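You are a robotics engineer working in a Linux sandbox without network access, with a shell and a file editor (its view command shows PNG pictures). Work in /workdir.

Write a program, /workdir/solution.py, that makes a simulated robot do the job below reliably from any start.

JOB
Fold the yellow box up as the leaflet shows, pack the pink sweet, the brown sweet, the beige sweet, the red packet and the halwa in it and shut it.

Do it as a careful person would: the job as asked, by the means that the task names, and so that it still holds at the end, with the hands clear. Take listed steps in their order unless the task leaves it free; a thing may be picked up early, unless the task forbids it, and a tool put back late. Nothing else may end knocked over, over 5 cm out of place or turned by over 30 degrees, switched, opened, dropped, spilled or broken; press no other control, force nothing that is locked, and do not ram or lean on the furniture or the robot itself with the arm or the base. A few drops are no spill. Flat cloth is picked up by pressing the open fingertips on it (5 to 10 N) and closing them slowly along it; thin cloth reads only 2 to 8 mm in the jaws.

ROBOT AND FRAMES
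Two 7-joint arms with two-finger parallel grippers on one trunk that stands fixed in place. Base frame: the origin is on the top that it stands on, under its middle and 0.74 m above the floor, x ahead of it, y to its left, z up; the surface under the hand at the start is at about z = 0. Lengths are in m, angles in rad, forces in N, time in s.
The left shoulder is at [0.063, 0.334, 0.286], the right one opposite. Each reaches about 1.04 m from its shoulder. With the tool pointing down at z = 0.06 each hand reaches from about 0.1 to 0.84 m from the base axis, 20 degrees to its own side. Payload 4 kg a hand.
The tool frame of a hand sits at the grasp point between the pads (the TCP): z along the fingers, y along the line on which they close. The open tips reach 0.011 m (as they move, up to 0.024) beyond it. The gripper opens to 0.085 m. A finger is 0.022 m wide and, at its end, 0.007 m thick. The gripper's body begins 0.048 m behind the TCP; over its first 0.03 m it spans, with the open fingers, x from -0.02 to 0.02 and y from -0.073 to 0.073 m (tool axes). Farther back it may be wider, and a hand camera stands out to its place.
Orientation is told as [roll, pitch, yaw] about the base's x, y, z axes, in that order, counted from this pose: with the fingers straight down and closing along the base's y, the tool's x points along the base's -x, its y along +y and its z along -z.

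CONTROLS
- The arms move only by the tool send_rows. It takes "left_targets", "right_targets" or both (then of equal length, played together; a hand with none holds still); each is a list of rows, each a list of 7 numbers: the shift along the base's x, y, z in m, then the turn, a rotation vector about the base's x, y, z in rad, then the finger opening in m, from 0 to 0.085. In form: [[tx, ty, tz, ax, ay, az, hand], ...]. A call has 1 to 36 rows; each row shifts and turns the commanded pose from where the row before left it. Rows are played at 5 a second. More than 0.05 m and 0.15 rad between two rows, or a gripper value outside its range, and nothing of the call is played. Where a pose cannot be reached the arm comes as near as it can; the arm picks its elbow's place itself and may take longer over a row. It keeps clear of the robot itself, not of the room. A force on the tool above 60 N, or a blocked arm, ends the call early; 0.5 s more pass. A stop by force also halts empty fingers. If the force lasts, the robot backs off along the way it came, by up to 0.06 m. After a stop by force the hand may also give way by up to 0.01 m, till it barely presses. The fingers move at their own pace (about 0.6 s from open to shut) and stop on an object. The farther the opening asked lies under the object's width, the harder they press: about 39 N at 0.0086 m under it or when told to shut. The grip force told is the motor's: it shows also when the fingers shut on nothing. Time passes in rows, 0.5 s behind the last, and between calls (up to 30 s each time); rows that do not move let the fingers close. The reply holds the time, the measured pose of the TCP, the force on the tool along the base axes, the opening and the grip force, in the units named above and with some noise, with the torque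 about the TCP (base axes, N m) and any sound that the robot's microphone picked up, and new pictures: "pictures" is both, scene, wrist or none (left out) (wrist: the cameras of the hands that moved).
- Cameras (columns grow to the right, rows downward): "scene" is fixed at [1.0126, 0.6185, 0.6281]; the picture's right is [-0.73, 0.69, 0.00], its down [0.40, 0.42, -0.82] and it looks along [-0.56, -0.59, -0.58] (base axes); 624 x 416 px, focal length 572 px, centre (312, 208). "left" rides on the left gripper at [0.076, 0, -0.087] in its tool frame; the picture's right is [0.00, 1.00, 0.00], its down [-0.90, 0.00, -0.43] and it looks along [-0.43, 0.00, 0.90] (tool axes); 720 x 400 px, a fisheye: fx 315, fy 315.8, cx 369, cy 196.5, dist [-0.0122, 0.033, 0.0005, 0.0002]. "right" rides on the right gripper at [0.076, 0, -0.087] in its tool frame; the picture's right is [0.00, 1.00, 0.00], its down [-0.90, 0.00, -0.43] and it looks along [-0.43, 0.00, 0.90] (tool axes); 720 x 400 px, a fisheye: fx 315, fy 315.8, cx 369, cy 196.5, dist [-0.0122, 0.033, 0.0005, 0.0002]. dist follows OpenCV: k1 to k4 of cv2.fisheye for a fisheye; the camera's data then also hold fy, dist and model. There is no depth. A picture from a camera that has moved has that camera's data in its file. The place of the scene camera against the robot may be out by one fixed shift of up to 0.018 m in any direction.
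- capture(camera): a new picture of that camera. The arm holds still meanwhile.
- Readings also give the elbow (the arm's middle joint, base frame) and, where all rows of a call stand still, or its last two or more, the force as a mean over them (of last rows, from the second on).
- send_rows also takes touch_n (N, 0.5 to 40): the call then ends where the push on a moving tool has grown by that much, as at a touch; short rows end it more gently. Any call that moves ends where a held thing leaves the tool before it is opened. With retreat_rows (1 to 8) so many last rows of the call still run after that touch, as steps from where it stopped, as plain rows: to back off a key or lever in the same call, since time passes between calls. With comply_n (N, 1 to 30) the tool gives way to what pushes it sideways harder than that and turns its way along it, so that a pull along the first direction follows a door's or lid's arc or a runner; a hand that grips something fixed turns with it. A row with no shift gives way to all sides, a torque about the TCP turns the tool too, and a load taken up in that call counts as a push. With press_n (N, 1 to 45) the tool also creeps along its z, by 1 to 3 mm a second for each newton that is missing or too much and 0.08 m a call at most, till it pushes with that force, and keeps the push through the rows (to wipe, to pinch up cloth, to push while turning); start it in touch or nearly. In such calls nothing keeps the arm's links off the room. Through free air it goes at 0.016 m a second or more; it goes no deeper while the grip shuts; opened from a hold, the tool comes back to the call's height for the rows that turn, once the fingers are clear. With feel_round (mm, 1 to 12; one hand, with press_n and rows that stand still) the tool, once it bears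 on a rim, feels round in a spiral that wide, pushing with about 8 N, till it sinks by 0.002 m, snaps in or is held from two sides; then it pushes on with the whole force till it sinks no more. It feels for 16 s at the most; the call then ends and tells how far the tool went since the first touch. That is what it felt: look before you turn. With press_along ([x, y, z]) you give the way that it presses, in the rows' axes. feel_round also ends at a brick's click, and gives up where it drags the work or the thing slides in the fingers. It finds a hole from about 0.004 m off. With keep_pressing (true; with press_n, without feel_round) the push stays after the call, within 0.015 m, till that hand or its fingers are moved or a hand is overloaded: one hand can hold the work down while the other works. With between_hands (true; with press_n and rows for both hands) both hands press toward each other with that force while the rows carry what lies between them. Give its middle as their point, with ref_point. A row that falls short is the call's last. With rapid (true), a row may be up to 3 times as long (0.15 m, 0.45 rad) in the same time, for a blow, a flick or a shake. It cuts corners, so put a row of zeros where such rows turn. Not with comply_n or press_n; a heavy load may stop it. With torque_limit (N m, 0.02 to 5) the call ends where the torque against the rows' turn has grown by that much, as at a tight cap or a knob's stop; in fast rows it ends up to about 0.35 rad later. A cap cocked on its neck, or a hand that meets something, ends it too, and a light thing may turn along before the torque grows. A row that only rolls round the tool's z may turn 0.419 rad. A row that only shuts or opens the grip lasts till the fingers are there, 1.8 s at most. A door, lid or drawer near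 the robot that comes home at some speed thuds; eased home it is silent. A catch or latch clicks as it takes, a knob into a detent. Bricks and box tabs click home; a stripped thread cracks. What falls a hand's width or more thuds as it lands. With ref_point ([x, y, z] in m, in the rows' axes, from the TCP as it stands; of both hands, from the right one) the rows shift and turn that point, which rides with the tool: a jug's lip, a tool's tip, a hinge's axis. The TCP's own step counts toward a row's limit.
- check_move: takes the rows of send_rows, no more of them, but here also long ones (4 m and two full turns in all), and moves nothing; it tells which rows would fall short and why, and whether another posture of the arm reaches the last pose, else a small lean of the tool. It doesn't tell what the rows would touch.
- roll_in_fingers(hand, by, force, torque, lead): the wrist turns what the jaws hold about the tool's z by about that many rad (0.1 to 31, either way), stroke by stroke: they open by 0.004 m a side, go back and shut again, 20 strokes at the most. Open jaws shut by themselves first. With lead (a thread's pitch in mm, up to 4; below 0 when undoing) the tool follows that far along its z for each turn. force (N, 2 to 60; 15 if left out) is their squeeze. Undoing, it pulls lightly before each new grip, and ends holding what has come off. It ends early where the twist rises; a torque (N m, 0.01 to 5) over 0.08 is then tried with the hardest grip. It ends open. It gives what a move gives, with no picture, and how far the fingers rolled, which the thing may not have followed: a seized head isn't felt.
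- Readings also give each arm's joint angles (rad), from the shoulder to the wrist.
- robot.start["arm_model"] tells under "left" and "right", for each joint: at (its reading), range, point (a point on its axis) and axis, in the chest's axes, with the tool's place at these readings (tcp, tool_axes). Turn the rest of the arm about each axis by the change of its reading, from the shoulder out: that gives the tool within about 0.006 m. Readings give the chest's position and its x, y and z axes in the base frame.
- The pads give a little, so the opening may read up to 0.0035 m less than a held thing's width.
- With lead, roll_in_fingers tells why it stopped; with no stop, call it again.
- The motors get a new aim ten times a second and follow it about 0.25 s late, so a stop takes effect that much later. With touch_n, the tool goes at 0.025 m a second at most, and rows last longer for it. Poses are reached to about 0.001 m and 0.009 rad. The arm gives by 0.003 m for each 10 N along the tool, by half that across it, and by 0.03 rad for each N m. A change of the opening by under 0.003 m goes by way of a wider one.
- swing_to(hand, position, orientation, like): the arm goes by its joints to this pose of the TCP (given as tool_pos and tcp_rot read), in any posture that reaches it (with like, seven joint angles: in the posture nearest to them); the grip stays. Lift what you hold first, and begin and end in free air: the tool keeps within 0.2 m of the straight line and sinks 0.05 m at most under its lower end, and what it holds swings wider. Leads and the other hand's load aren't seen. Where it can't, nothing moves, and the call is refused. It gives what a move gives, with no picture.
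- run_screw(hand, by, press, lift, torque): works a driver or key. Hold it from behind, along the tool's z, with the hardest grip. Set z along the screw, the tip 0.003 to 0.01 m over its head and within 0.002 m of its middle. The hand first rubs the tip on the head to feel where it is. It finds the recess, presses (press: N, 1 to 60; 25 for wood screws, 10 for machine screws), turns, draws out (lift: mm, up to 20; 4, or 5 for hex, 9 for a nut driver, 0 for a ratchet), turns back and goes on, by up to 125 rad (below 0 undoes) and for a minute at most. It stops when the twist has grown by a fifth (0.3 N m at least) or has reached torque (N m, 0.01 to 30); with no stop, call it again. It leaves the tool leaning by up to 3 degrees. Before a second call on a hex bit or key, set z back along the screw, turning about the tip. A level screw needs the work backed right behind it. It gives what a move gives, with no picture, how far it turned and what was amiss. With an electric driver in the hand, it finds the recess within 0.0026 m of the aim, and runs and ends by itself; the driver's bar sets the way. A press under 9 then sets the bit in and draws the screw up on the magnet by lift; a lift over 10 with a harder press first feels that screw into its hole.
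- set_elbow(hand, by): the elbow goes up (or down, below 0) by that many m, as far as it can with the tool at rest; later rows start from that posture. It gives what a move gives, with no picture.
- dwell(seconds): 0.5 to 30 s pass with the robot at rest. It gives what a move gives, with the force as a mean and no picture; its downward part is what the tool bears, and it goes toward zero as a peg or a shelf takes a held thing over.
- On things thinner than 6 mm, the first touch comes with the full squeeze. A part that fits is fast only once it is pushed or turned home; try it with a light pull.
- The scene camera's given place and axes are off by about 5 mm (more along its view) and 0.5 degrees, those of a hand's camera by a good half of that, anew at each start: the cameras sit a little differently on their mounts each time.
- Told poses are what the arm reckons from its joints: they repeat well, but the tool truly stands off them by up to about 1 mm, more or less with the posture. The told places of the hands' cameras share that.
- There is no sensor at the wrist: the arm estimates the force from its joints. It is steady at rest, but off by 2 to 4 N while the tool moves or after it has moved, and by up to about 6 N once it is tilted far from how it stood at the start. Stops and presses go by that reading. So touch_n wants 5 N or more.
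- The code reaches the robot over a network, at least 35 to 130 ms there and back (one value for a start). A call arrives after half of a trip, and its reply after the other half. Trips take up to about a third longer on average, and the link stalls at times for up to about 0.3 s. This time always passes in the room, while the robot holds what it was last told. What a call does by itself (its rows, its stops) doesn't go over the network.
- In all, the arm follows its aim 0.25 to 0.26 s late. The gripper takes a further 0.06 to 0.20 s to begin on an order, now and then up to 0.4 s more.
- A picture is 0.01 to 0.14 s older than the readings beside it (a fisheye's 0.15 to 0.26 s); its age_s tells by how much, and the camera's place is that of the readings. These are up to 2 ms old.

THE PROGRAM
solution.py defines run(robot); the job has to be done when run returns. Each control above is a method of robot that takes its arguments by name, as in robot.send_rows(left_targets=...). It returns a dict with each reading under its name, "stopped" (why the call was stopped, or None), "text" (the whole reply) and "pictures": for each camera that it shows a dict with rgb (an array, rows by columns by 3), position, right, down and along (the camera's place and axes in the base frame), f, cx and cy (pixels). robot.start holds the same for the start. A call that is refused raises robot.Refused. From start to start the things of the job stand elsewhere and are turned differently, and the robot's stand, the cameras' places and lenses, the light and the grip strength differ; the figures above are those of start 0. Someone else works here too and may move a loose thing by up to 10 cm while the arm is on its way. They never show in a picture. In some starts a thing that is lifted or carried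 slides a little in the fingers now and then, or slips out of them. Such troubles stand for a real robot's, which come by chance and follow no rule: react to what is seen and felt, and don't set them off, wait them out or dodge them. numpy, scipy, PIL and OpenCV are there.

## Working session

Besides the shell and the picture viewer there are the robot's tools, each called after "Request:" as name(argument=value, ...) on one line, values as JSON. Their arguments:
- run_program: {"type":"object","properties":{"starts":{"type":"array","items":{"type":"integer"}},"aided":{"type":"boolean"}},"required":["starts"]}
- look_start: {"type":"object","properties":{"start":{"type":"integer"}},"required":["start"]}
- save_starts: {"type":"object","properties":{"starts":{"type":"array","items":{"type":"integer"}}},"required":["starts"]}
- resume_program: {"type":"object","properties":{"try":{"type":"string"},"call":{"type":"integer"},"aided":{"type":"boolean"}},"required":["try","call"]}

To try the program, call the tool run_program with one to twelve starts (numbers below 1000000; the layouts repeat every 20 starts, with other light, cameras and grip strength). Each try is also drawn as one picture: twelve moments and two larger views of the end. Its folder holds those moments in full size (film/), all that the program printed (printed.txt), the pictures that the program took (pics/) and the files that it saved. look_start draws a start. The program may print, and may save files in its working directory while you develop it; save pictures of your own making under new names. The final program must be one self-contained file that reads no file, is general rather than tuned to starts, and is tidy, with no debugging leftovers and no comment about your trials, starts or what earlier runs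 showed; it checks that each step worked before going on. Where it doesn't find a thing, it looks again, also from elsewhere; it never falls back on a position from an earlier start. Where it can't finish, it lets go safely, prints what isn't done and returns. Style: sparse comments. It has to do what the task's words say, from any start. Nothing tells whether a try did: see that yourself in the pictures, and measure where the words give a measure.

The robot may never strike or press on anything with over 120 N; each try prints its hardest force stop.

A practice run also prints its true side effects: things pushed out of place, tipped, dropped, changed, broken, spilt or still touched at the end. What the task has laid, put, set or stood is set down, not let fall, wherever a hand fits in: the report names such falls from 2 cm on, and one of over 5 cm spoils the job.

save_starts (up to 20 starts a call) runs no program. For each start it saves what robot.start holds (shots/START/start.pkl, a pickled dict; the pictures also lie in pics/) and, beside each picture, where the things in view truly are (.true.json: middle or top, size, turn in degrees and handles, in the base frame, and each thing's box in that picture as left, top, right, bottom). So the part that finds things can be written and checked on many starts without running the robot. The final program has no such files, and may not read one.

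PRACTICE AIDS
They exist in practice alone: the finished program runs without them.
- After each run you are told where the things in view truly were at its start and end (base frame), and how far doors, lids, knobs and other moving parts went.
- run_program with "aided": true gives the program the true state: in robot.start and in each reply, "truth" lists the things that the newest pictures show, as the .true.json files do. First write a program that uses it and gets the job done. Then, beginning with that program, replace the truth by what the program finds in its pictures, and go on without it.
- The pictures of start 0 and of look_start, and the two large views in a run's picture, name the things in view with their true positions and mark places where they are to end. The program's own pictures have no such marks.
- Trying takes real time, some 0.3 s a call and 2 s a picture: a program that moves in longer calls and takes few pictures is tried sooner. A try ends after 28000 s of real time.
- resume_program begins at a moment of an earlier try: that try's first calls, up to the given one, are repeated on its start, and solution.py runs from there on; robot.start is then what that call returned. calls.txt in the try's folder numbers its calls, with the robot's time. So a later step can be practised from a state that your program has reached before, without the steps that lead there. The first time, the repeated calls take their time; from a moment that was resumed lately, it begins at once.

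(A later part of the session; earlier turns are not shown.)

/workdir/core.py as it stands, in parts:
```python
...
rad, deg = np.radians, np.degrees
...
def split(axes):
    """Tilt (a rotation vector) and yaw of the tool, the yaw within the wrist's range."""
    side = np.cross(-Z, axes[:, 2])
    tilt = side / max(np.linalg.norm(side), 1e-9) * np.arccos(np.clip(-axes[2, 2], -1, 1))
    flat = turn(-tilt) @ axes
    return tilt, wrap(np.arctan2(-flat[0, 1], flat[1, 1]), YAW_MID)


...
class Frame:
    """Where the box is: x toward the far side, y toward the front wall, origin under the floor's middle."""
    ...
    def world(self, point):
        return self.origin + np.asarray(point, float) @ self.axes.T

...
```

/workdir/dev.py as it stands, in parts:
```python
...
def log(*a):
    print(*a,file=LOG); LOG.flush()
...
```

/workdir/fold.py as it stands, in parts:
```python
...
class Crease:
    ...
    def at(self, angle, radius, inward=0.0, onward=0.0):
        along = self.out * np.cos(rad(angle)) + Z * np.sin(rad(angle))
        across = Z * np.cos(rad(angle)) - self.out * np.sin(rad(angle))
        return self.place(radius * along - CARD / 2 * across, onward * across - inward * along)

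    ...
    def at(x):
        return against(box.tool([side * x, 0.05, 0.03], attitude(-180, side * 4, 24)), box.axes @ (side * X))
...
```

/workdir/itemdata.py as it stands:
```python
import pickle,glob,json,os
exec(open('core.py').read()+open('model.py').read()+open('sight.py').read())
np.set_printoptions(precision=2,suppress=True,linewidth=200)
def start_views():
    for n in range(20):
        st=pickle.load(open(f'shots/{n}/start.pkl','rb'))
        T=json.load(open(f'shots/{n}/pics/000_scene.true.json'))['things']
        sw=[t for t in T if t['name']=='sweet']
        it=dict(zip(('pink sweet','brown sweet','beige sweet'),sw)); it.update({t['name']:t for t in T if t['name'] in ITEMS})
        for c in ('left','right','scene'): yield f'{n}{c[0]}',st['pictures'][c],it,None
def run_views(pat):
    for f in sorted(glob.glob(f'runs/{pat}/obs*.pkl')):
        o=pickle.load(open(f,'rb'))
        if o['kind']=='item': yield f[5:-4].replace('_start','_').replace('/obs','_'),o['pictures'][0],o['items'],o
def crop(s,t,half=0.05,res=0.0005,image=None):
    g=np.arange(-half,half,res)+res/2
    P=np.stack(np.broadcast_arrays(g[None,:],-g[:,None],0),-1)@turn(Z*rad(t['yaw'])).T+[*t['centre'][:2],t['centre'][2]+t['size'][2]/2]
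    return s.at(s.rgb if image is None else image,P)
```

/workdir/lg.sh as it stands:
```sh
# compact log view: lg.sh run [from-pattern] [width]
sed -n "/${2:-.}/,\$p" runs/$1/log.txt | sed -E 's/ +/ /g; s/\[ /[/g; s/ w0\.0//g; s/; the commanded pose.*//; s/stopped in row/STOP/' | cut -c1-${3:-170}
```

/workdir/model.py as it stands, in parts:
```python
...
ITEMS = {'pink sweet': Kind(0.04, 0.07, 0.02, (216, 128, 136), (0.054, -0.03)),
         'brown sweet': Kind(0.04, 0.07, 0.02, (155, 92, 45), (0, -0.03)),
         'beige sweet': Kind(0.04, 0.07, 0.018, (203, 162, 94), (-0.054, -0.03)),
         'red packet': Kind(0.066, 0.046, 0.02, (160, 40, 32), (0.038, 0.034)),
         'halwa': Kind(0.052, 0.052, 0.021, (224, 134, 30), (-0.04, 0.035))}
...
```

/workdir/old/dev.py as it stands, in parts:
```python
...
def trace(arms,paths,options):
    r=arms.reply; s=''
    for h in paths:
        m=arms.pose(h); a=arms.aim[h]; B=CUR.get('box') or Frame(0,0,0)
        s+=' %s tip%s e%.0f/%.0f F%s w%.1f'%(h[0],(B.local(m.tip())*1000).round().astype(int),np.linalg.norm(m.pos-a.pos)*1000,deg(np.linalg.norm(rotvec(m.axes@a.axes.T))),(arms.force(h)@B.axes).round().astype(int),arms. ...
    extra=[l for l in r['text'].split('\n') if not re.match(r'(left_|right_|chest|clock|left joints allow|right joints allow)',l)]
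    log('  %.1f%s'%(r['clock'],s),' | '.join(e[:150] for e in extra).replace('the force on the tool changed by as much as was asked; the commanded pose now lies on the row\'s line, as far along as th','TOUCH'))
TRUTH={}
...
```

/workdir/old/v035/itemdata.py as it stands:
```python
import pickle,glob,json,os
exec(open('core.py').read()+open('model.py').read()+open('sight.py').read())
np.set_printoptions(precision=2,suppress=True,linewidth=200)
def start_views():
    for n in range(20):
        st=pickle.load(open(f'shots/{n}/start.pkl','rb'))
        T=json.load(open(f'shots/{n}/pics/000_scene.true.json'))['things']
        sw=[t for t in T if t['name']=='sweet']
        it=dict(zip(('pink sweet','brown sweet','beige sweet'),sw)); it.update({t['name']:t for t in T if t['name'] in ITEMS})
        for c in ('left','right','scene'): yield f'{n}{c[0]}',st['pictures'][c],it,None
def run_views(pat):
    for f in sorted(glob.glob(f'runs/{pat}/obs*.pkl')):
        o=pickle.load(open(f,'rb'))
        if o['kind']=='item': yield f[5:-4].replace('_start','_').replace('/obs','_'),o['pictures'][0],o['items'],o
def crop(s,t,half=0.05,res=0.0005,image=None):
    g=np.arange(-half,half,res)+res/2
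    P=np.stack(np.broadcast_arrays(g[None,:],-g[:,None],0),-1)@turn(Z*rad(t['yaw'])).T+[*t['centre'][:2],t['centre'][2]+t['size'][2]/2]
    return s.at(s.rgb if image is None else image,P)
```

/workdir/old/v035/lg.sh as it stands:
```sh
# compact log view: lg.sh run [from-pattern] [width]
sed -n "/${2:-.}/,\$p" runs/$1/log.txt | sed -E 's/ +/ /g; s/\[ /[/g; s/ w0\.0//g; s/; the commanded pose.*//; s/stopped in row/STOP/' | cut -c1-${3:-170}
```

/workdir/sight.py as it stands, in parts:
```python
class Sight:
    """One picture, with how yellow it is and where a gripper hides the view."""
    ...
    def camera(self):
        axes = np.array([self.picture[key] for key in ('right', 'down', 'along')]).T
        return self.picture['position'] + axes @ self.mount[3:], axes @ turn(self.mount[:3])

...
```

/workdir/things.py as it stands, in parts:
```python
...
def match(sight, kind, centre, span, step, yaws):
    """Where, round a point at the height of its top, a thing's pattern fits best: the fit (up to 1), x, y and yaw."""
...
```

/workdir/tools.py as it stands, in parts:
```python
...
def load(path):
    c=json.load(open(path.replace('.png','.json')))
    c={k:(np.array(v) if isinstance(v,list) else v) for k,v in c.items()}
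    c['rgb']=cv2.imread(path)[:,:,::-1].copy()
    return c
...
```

```bash
cd /workdir && for n in 21 22 25 26 27 29 34 37 39; do echo "== $n"; sh lg.sh 035_start$n CAL 170 | grep -E 'STOP|grip|shift|LOST|FAILED|reach' | sed -E 's/ r\[[^]]*\] e[0-9]+ F\[[^]]*\]//; s/\(left hand\)//; s/the force on the tool changed by as much as was asked/touch/; s/ (sweet|packet)//' | tr -d '\n' | cut -c1-1100; echo; done
```

```text
== 21
 grip pink 0.04 2.6 shift 4.0 grip brown 0.04 3.4 shift 7.0 89.9 put_in l[0 -38 16] e6 F[-1 -1 3] w40.0 STOP 13 : touch grip beige 0.04 2.1 shift -0.0 grip red 0.066 3.5 141.1 travel l[-9 119 73] e99 F[-2 -1 1] w64.4 STOP 22 : the held thing left the tool grip red 0.0664 3.5 shift 1.0 grip halwa 0.0516 0.2 grip halwa 0.0516 4.1 shift -4.0

== 22
 grip pink 0.04 2.2 shift -2.0 grip brown 0.04 2.5 shift 1.0 grip beige 0.04 2.9 141.1 travel l[-164 537 74] e575 F[-2 0 0] w38.8 STOP 8 : the held thing left the tool grip beige 0.04 3.8 shift 3.0 grip red 0.066 3.3 shift 0 grip halwa 0.0516 2.5 shift -2.0

== 25
 grip pink 0.04 5.1 shift -4.0 grip brown 0.04 4.4 shift -1.0 grip beige 0.04 4.1 shift -5.0 grip red 0.0669 7.0 shift 3.0 127.5 put_in l[37 28 18] e7 F[-1 0 1] w66.1 STOP 13 : touch grip halwa 0.0515 1.9 grip halwa 0.0515 6.0 shift -1.0

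== 26
 grip pink 0.04 5.5 shift -4.0 grip brown 0.04 5.3 shift -4.0 grip beige 0.04 5.6 shift -4.0 grip red 0.0659 3.6 shift 1.9 138.2 put_in l[37 30 18] e7 F[0 2 -1] w65.9 STOP 13 : touch grip halwa 0.0515 1.3 grip halwa 0.0515 6.9 shift -1.0

== 27
 grip pink 0.0404 4.7 shift -9.0 grip pink 0.0416 10.8 shift 0 grip brown 0.04 5.1 shift -2.9 grip beige 0.04 4.8 shift -5.0 grip red 0.066 5.1 shift -0.1 grip halwa 0.0516 1.3 grip halwa 0.0516 9.2 shift -1.0

== 29
 grip pink 0.0399 3.9 shift -2.0 grip brown 0.0399 3.7 shift -3.0 grip beige 0.0399 3.0 shift -3.0 grip red 0.066 3.8 shift 0 grip halwa 0.0516 1.5 grip halwa 0.0516 5.7 shift 2.0

== 34
 grip pink 0.04 4.1 shift -2.0 61.8 travel l[53 -31 263] e495 F[0 -1 0] w47.6 left hand out of reach, approached as far as the arm can: row 5 (row 5: joint 4 at its end (1 is at the should grip brown 0.04 4.9 shift 2.0 grip beige 0.04 3.9 shift 0.0 grip red 0.066 5.2 shift 0 grip halwa 0.0515 2.0 grip halwa 0.0515 5.8# LOOK30 LOST (578 -146 -1) err (0.5 -1.0 -0.0)  shift 1.0

== 37
 grip pink 0.04 5.5 shift 0.0 grip brown 0.0387 0.0 grip brown 0.0372 0.1 87.7 grasp l[-89 626 27] e14 F[-2 1 0] w62.5 STOP 4 : touch 94.6 grasp l[-88 626 21] e8 F[-2 1 2] w48.4 STOP 5 : touch 101.4 grasp l[-89 626 27] e14 F[-1 1 1] w62.5 STOP 4 : touch 108.0 grasp l[-88 626 17] e4 F[-1 0 -1] w62.5 STOP 5 : touch grip brown 0.04 5.9 shift -3.0 grip beige 0.04 3.4 shift -6.0 grip red 0.066 4.8# LOOK36 LOST (579 -149 0) err (0.3 -4.1 0.6)  shift 0 grip halwa 0.0513 1.5 grip halwa 0.0513 7.3 shift -3.0

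== 39
 grip pink 0.04 3.4 shift -1.0 grip brown 0.0405 2.8 shift -2.0 grip beige 0.04 3.2 shift -4.0 grip red 0.066 1.8 grip red 0.066 7.3 shift 0 grip halwa 0.0517 1.8 grip halwa 0.0517 4.5 shift 1.0
```

```bash
cd /workdir && f() { sed -E 's/ r\[[^]]*\] e[0-9]+ F\[[^]]*\]//; s/\(left hand\)//; s/the force on the tool changed by as much as was asked/touch/; s/ (sweet|packet)//; s/# spot //; s/span //' | grep -v follow; }; sh lg.sh 035_start37 'grip pink' 170 | f | sed -n '8,50p' | grep -vE 'let_go|approach'; echo; sh lg.sh 035_start25 'grip beige' 170 | f | grep -vE 'approach' | head -28; echo;  sh lg.sh 035_start27 'grip pink' 170 | f | head -18; sh lg.sh 035_start34 'grip pink' 400 | f | grep -A2 reach; for n in 21 22; do sh lg.sh 035_start$n CAL 170 | f | grep -A9 'left the tool' | grep -E 'tool|err' | head -4; done
```

```text
pink 0.12 0.91/0.83 at 634 -181 err -2.8 -0.5 -0 true (633 -178 13 y91 t0)
 73.7 travel l[-22 617 101] e1 F[-2 -1 0] w62.0 
brown 0.12 0.92/0.75 at 555 468 err 0.5 -0.9 0 true (555 469 14 y-27 t0)
brown 0.04 0.91/0.76 at 548 468 err 49.3 16.0 1 true (497 477 14 y-28 t0)
 76.0 grasp l[-31 618 35] e1 F[-1 0 -1] w62.0 
 77.5 grasp l[-31 618 13] e1 F[-1 0 0] w62.0 
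 78.7 grasp l[-32 617 13] e1 F[0 0 -1] w38.7 
 grip brown 0.0387 0.0
 79.9 grasp l[-32 617 13] e1 F[0 0 -1] w37.2 
 grip brown 0.0372 0.1
brown 0.12 0.94/0.74 at 490 477 err -0.4 -1.4 -1 true (491 478 14 y-28 t0)
 84.1 travel l[-89 626 101] e1 F[0 0 1] w62.5 
brown 0.12 0.90/0.74 at 491 477 err 0.5 -0.9 1 true (491 478 14 y-28 t0)
brown 0.04 0.91/0.76 at 490 477 err -0.4 -1.4 -1 true (491 478 14 y-28 t0)
 86.4 grasp l[-89 626 34] e0 F[0 -2 -1] w62.5 
 87.7 grasp l[-89 626 27] e14 F[-2 1 0] w62.5 STOP 4 : touch
brown 0.12 0.90/0.74 at 490 477 err -0.4 -1.4 1 true (491 478 14 y-28 t0)
brown 0.04 0.92/0.75 at 491 477 err 0.5 -0.9 -1 true (491 478 14 y-28 t0)
 92.9 grasp l[-88 626 34] e1 F[-2 0 0] w48.4 
 94.6 grasp l[-88 626 21] e8 F[-2 1 2] w48.4 STOP 5 : touch
brown 0.12 0.90/0.74 at 491 477 err 0.5 -0.9 1 true (491 478 14 y-28 t0)
brown 0.04 0.91/0.76 at 490 477 err -0.4 -1.4 -1 true (491 478 14 y-28 t0)
 99.9 grasp l[-89 625 34] e1 F[-1 0 -1] w62.5 
 101.4 grasp l[-89 626 27] e14 F[-1 1 1] w62.5 STOP 4 : touch
brown 0.12 0.90/0.74 at 491 477 err 0.5 -0.9 1 true (491 478 14 y-28 t0)
brown 0.04 0.91/0.76 at 491 477 err 0.5 -0.9 -1 true (491 478 14 y-28 t0)
 106.3 grasp l[-88 625 34] e1 F[-1 0 0] w62.5 
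 108.0 grasp l[-88 626 17] e4 F[-1 0 -1] w62.5 STOP 5 : touch

 grip beige 0.04 4.1
 103.3 travel l[-55 -34 70] e2 F[-1 0 0] w40.0 
# LOOK18 (580 -149 -2) err (-1.3 -3.2 0.1) 
beige 0.025 0.68/0.60 at 524 -185 err -3.5 -0.5 -1 true (524 -181 74 y88 t0)
 shift -5.0
 104.5 put_in l[-55 -30 72] e1 F[-1 1 1] w40.0 
 107.7 put_in l[-56 -29 10] e1 F[-1 0 0] w40.0 
 109.3 let_go l[-55 -29 99] e1 F[-1 0 0] w45.6 
beige 0.12 0.92/0.83 at 523 -177 err -1.4 1.2 0 true (524 -176 12 y89 t0)
 114.0 travel l[-46 361 100] e0 F[-1 0 0] w85.1 
red 0.12 0.94/0.71 at 548 213 err 0.0 0.0 0 true (548 213 14 y-25 t0)
red 0.04 0.86/0.72 at 548 213 err 0.0 0.0 -2 true (548 213 14 y-25 t0)
 116.5 grasp l[-45 360 34] e1 F[0 0 0] w85.1 
 118.1 grasp l[-45 360 12] e1 F[-1 0 1] w85.1 
 119.3 grasp l[-45 360 13] e1 F[-2 -1 1] w66.9 
 grip red 0.0669 7.0
 122.9 travel l[36 29 72] e2 F[-1 0 0] w66.9 
# LOOK23 (580 -149 -2) err (-0.5 -1.8 0.1) 
red 0.025 0.62/0.68 at 618 -116 err -0.2 3.6 9 true (618 -120 73 y0 t2)
 shift 3.0
 124.1 put_in l[37 28 73] e2 F[-1 0 -1] w66.9 
 127.5 put_in l[37 28 18] e7 F[-1 0 1] w66.1 STOP 13 : touch
 129.2 let_go l[37 28 101] e1 F[0 0 0] w72.8 
red 0.12 0.95/0.73 at 618 -122 err -0.4 -1.1 0 true (618 -121 22 y-1 t27)
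 134.1 travel l[-138 397 101] e1 F[-1 0 0] w73.9 
halwa 0.12 0.88/-0.09 at 456 254 err 1.3 -0.5 0 true (457 255 15 y-115 t0)
halwa 0.04 0.87/-0.07 at 455 255 err 0.8 -1.8 0 true (457 255 15 y-115 t0)
 136.7 grasp l[-139 398 34] e1 F[-1 0 1] w73.6 

 grip pink 0.0404 4.7
 48.4 travel l[54 -33 73] e1 F[-1 -1 -4] w40.4 
# LOOK8 (588 -153 2) err (2.1 -2.9 -0.5) 
pink 0.025 0.72/0.66 at 643 -193 err -7.8 -0.8 -4 true (642 -185 79 y91 t11)
 shift -9.0
 49.5 put_in l[56 -25 73] e1 F[0 -1 -1] w40.4 
 52.6 put_in l[56 -24 13] e2 F[-1 0 0] w40.0 
 54.2 let_go l[56 -24 100] e1 F[0 -2 -2] w45.6 
 55.5 approach l[56 -33 102] e1 F[-1 0 -2] w53.6 
pink 0.12 0.89/0.83 at 645 -175 err 0.6 0.1 0 true (645 -176 13 y93 t0)
 56.8 approach l[56 -25 50] e0 F[-1 1 0] w48.0 
pink 0.04 0.71/0.85 at 645 -176 err -0.4 0.2 0 true (645 -176 13 y93 t0)
pink 0.008 0.71/0.85 at 645 -176 err -0.4 0.2 0 true (645 -176 13 y93 t0)
 58.2 grasp l[56 -25 35] e1 F[-1 0 -2] w48.0 
 59.8 grasp l[56 -26 13] e1 F[-1 0 -1] w48.0 
 61.0 grasp l[56 -25 14] e1 F[-1 -1 -2] w41.6 
 grip pink 0.0416 10.8
 62.3 travel l[55 -33 74] e2 F[-1 0 -1] w41.6 
 61.8 travel l[53 -31 263] e495 F[0 -1 0] w47.6 left hand out of reach, approached as far as the arm can: row 5 (row 5: joint 4 at its end (1 is at the should
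brown 0.25 0.00/0.00 at 224 44 err 172.6 408.1 -80 true (445 428 14 y173 t0)
beige 0.25 0.00/0.00 at 224 44 err 77.8 408.5 -72 true (351 440 13 y173 t0)
 141.1 travel l[-9 119 73] e99 F[-2 -1 1] w64.4 STOP 22 : the held thing left the tool
red 0.25 0.91/0.79 at 512 89 err 1.9 -5.0 -2 true (514 84 10 y-179 t0)
red 0.12 0.90/0.81 at 514 82 err 0.0 2.0 0 true (514 84 10 y-179 t0)
red 0.04 0.86/0.83 at 515 80 err -0.9 4.0 -2 true (514 84 10 y-179 t0)
 141.1 travel l[-164 537 74] e575 F[-2 0 0] w38.8 STOP 8 : the held thing left the tool
beige 0.25 0.58/0.56 at 249 202 err 108.9 292.0 -21 true (368 490 13 y178 t0)
beige 0.25 0.94/0.70 at 368 491 err 0.0 -1.0 1 true (368 490 13 y178 t0)
beige 0.12 0.94/0.73 at 368 491 err 0.0 -1.0 1 true (368 490 13 y178 t0)
```

```bash
cd /workdir && sh lg.sh 035_start29 . 120 | grep -E 'follow|LOOK|CAL' | head -32 | tr '\n' ';' | sed 's/ err ([^)]*)//g'; cat > /tmp/a.py <<'E'
exec(open('itemdata.py').read())
o=pickle.load(open('runs/035_start29/obs002.pkl','rb')); ims=[]
for p in o['pictures']:
    s=Sight(p,np.zeros(6)); ims.append(np.hstack([p['rgb'][:,:,::-1],np.uint8(np.dstack([s.yellow*255,s.yellow*255,(1-s.clear)*255]))]))
for f,k in (('035_start28',None),):
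    for g in sorted(glob.glob(f'runs/{f}/obs*.pkl')):
        o=pickle.load(open(g,'rb'))
        if o['kind']=='item' and o['span']==0.25 and abs(o['centre'][1]+0.05)<0.01: a=o['pictures'][0]['rgb']; break
    b=pickle.load(open('runs/035_start28/obs011.pkl','rb'))['pictures'][0]['rgb']
ims.append(np.hstack([a,b])[:,:,::-1])
cv2.imwrite('v/a.png',np.vstack(ims))
E
python3 /tmp/a.py
```

```text
 follow 0.25 0.99;# LOOK1 (543 -17 33) ; follow None 0.7; follow 0.12 0.7; follow 0.25 0.7;# LOOK2 LOST (543 -17 33) ; follow 0.25 0.99;# LOOK3 (543 -17 33) ; follow None 0.69; follow 0.12 0.69; follow 0.25 0.69;# LOOK4 LOST (543 -17 33) ; follow 0.25 0.99;# LOOK5 (543 -17 33) ; follow None 0.77;# LOOK6 (543 -17 33) ; follow None 0.58; follow 0.12 0.75;# LOOK7 (571 -139 5) ; follow None 0.67; follow 0.12 0.67; follow 0.25 0.67;# LOOK8 LOST (578 -148 0) ; follow 0.25 0.99;# LOOK9 (578 -148 0) ; follow None 0.8;# LOOK10 (578 -148 0) ;# CAL (578 -148 0) ; follow None 0.78;# LOOK15 (578 -148 0) ; follow None 0.87;# LOOK22 (578 -148 0) ;
```

View /workdir/v/a.png

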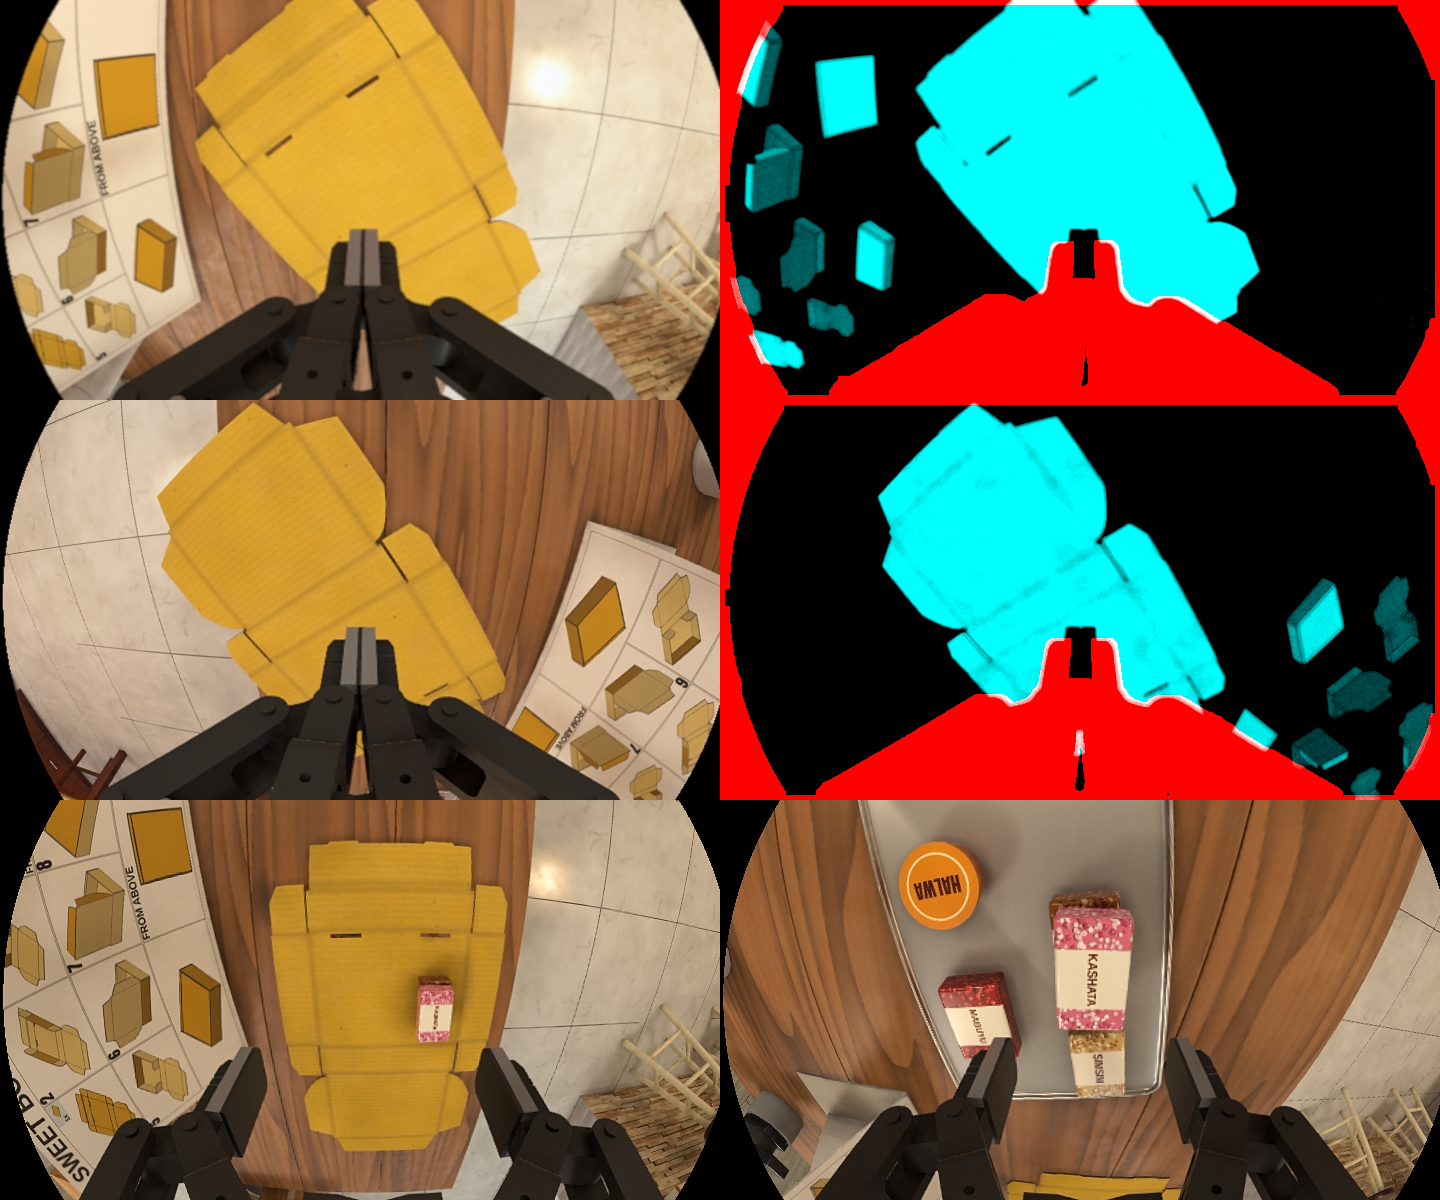

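```bash
cd /workdir && cat > /tmp/a.py <<'E'
exec(open('itemdata.py').read())
rows=[]
for run in sorted(glob.glob('runs/03[05]_*')):
    o=[o for o in (pickle.load(open(f,'rb')) for f in sorted(glob.glob(run+'/obs*.pkl'))[:14]) if o['kind']=='calibrate'][0]
    out=run[5:]
    for p in o['pictures'][2:]:
        s=Sight(p,np.zeros(6)); r,g,b=cv2.split(s.rgb); idx=(g-0.3*r-0.7*b)/(r+12); B=Frame(*o['pose'])
        y0=0.05 if p['name']=='left' else -0.2
        P=np.stack(np.meshgrid(np.arange(-0.0,0.08,0.004),np.arange(y0-0.06,y0+0.06,0.004),0.003),-1)[:,:,0]
        W=np.stack(np.meshgrid(np.arange(0.102,0.112,0.002),np.arange(-0.32,-0.29,0.002) if y0<0 else np.arange(0.15,0.19,0.002),0.0),-1)[:,:,0]
        c=s.at(idx,B.world(P)); w=s.at(idx,B.world(W))
        out+='  card %.2f..%.2f wood %.2f..%.2f'%(*np.percentile(c,[10,50]),*np.percentile(w,[50,95]))
    print(out)
E
python3 /tmp/a.py
cat > t_h.py <<'E'
exec(open('itemdata.py').read()+open('things.py').read().split('def spot')[0])
import sys
res={}
for tag,p,it,o in run_views('035_start2[1578]'):
    n=o['name']; t=it[n]; c=np.array(t['centre']); kind=ITEMS[n]
    if o['span']>0.2 or np.linalg.norm(c[:2]-o['centre'][:2])>0.03: continue
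    s=Sight(p,o['mount']); cam=s.camera()[0]; top=c+Z*kind.height/2; yaw=rad(t['yaw']+(0 if n=='red packet' else 90))
    hs=np.arange(-0.025,0.026,0.005); f=[]
    for h in hs:
        q=top+(cam-top)*h/(cam[2]-top[2]); f.append(match(s,kind,q,0.005,0.001,[yaw])[0])
    res.setdefault((n,round(cam[2]-top[2],2)//0.04),[]).append('%+d'%(hs[np.argmax(f)]*1000)+('(t%d z%d)'%(t['tilt'],c[2]*1000) if t['tilt']>3 or 0.03<c[2]<0.05 else ''))
for k in sorted(res): print(k,' '.join(res[k]))
E
python3 t_h.py
```

```text
030_start0  card 0.28..0.29 wood 0.00..0.08  card 0.28..0.29 wood 0.06..0.07
030_start11  card 0.28..0.29 wood 0.08..0.09  card 0.31..0.32 wood 0.07..0.08
030_start18  card 0.27..0.28 wood 0.00..0.10  card 0.28..0.29 wood 0.07..0.08
030_start2  card 0.27..0.29 wood 0.08..0.09  card 0.28..0.28 wood 0.00..0.07
030_start4  card 0.29..0.30 wood 0.08..0.09  card 0.28..0.29 wood 0.04..0.05
030_start7  card 0.28..0.29 wood 0.00..0.11  card 0.28..0.29 wood 0.00..0.00
035_start21  card 0.27..0.29 wood 0.08..0.09  card 0.29..0.30 wood 0.08..0.09
035_start22  card 0.26..0.27 wood 0.08..0.09  card 0.30..0.31 wood 0.07..0.08
035_start25  card 0.26..0.28 wood 0.07..0.09  card 0.25..0.26 wood 0.05..0.05
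035_start26  card 0.27..0.29 wood 0.08..0.09  card 0.29..0.30 wood 0.06..0.08
035_start27  card 0.27..0.29 wood 0.08..0.10  card 0.27..0.27 wood 0.00..0.00
035_start28  card 0.26..0.28 wood 0.08..0.08  card 0.31..0.32 wood 0.08..0.08
035_start29  card 0.27..0.29 wood 0.09..0.09  card 0.26..0.27 wood 0.07..0.07
035_start34  card 0.26..0.28 wood 0.07..0.08  card 0.26..0.27 wood 0.05..0.06
035_start37  card 0.27..0.28 wood 0.08..0.09  card 0.26..0.27 wood 0.05..0.07
035_start39  card 0.28..0.30 wood 0.09..0.10  card 0.28..0.29 wood 0.07..0.08
('beige sweet', np.float64(2.0)) +0 -4 -4 -4 -4 -4
('beige sweet', np.float64(4.0)) +0 -4 -9 -4 -9 -9
('brown sweet', np.float64(2.0)) +0 +0(t4 z69) -4 +0 -4 +0(t5 z76)
('brown sweet', np.float64(4.0)) -4 +0 -4 +0 -4 -4
('halwa', np.float64(2.0)) -4 -4 -4 -4 -4 -4
('halwa', np.float64(4.0)) -4 -4 -4 -4 -9 -4
('pink sweet', np.float64(1.0)) +0(t10 z70) +0(t10 z76) +0(t11 z79) -4 +0(t9 z92)
('pink sweet', np.float64(2.0)) -4 +0 -4 -4 +0 +0(t0 z34)
('pink sweet', np.float64(3.0)) +0(t0 z34) -4(t0 z33)
('pink sweet', np.float64(4.0)) +0 -4 -4 -4 -4 -9 -9 +0
('red packet', np.float64(2.0)) -4 -4 +0 -4 +0 -4 +0
('red packet', np.float64(3.0)) -4(t27 z22) -4(t26 z22)
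('red packet', np.float64(4.0)) -4 -4 -4 -4 -4
```

```bash
cd /workdir && cat > t_c.py <<'E'
exec(open('itemdata.py').read()+open('things.py').read().split('def spot')[0])
data=[]
for tag,p,it,o in run_views('035_start*'):
    s=Sight(p,o['mount'])
    for n in (ITEMS if o['span']>0.2 else [o['name']]):
        if n not in it or it[n]['tilt']>12: continue
        t=it[n]; c=np.array(t['centre']); kind=ITEMS[n]
        if o['span']<0.2 and np.linalg.norm(c[:2]-o['centre'][:2])>0.03: continue
        if crop(s,t,half=0.034,res=0.002,image=np.float32(s.rgb.max(2)>45))[8:-8].min()<0.5: continue
        yaw=rad(t['yaw']+(0 if n=='red packet' else 90)); top=c+Z*kind.height/2
        f,x,y,_=match(s,kind,top,0.006,0.001,[yaw])
        if f<0.45: continue
        a=crop(s,dict(t,centre=[x,y,c[2]]),half=0.04,res=0.001)
        ends=np.concatenate([a[26:54,10:19],a[26:54,61:70]],1).mean((0,1)); lab=np.concatenate([a[25:33,27:53],a[47:55,27:53]],1).mean((0,1))
        rows=a[[29,40,51],26:54,1].mean(1)
        data.append((n,'far' if o['span']>0.2 else 'held' if c[2]>0.05 else 'box' if c[1]<0 else 'near',f,ends,lab,rows[1]/min(rows[0],rows[2])))
pickle.dump(data,open('/tmp/c.pkl','wb'))
for n in ITEMS:
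    for k in ('far','near','box','held'):
        d=[q for q in data if q[:2]==(n,k)]
        if d: print(n,k,len(d),'fit',np.percentile([q[2] for q in d],[0,20,50]),'ends',np.mean([q[3] for q in d],0).round(),'label',np.mean([q[4] for q in d],0).round(),'text',np.percentile([q[5] for q in d],[50,90,100]))
for off,c in ((20,0),(20,0.1),(20,0.2),(20,0.3),(40,0.2),(10,0.3)):
    T=lambda v:np.log(v+off)-c*np.log(275-v)
    print(off,c,[round(float(np.linalg.norm(np.std(D,0))/np.linalg.norm(np.mean(D,0))),3) for n in list(ITEMS)[:4] for D in [[T(q[3])-T(q[4]) for q in data if q[0]==n]]])
E
python3 t_c.py
```

```text
pink sweet far 18 fit [0.47 0.73 0.93] ends [208. 133. 133.] label [230. 210. 177.] text [0.68 0.87 0.89]
pink sweet near 22 fit [0.9  0.91 0.92] ends [194. 115. 116.] label [218. 198. 164.] text [0.65 0.68 0.7 ]
pink sweet box 12 fit [0.72 0.89 0.9 ] ends [197. 121. 123.] label [218. 200. 167.] text [0.65 0.69 0.73]
pink sweet held 11 fit [0.54 0.72 0.73] ends [167. 107. 106.] label [171. 156. 130.] text [0.79 0.83 1.11]
brown sweet far 14 fit [0.59 0.85 0.95] ends [150.  91.  55.] label [227. 207. 173.] text [0.68 0.76 0.79]
brown sweet near 27 fit [0.78 0.9  0.92] ends [145.  89.  51.] label [228. 209. 177.] text [0.69 0.72 0.73]
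brown sweet box 9 fit [0.94 0.95 0.96] ends [140.  82.  44.] label [221. 203. 169.] text [0.7 0.7 0.7]
brown sweet held 9 fit [0.71 0.77 0.8 ] ends [112.  70.  43.] label [163. 149. 124.] text [0.79 0.85 0.87]
beige sweet far 18 fit [0.76 0.92 0.94] ends [188. 144.  82.] label [224. 204. 169.] text [0.6  0.65 0.78]
beige sweet near 20 fit [0.77 0.87 0.9 ] ends [181. 138.  79.] label [219. 199. 164.] text [0.62 0.64 0.67]
beige sweet box 9 fit [0.92 0.92 0.93] ends [183. 140.  78.] label [218. 200. 166.] text [0.61 0.64 0.65]
beige sweet held 7 fit [0.67 0.7  0.71] ends [151. 115.  66.] label [166. 151. 125.] text [0.7  0.77 0.77]
red packet far 18 fit [0.91 0.92 0.93] ends [153.  45.  34.] label [227. 206. 170.] text [0.68 0.75 0.86]
red packet near 21 fit [0.77 0.86 0.88] ends [151.  53.  43.] label [220. 200. 167.] text [0.7  0.84 0.95]
red packet box 7 fit [0.93 0.93 0.94] ends [157.  50.  40.] label [231. 212. 176.] text [0.68 0.69 0.7 ]
halwa far 19 fit [0.79 0.82 0.86] ends [164. 115.  69.] label [219. 128.  30.] text [0.5  0.53 0.54]
halwa near 19 fit [0.62 0.84 0.86] ends [169. 121.  76.] label [202. 116.  25.] text [0.52 0.57 0.63]
halwa box 8 fit [0.86 0.89 0.91] ends [151.  93.  26.] label [210. 122.  27.] text [0.52 0.55 0.55]
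halwa held 3 fit [0.63 0.65 0.69] ends [178. 110.  35.] label [174.  99.  28.] text [0.56 0.59 0.6 ]
20 0 [0.213, 0.16, 0.118, 0.105]
20 0.1 [0.217, 0.159, 0.128, 0.101]
20 0.2 [0.225, 0.163, 0.143, 0.101]
20 0.3 [0.235, 0.17, 0.158, 0.103]
40 0.2 [0.231, 0.167, 0.153, 0.099]
10 0.3 [0.231, 0.168, 0.151, 0.105]
```

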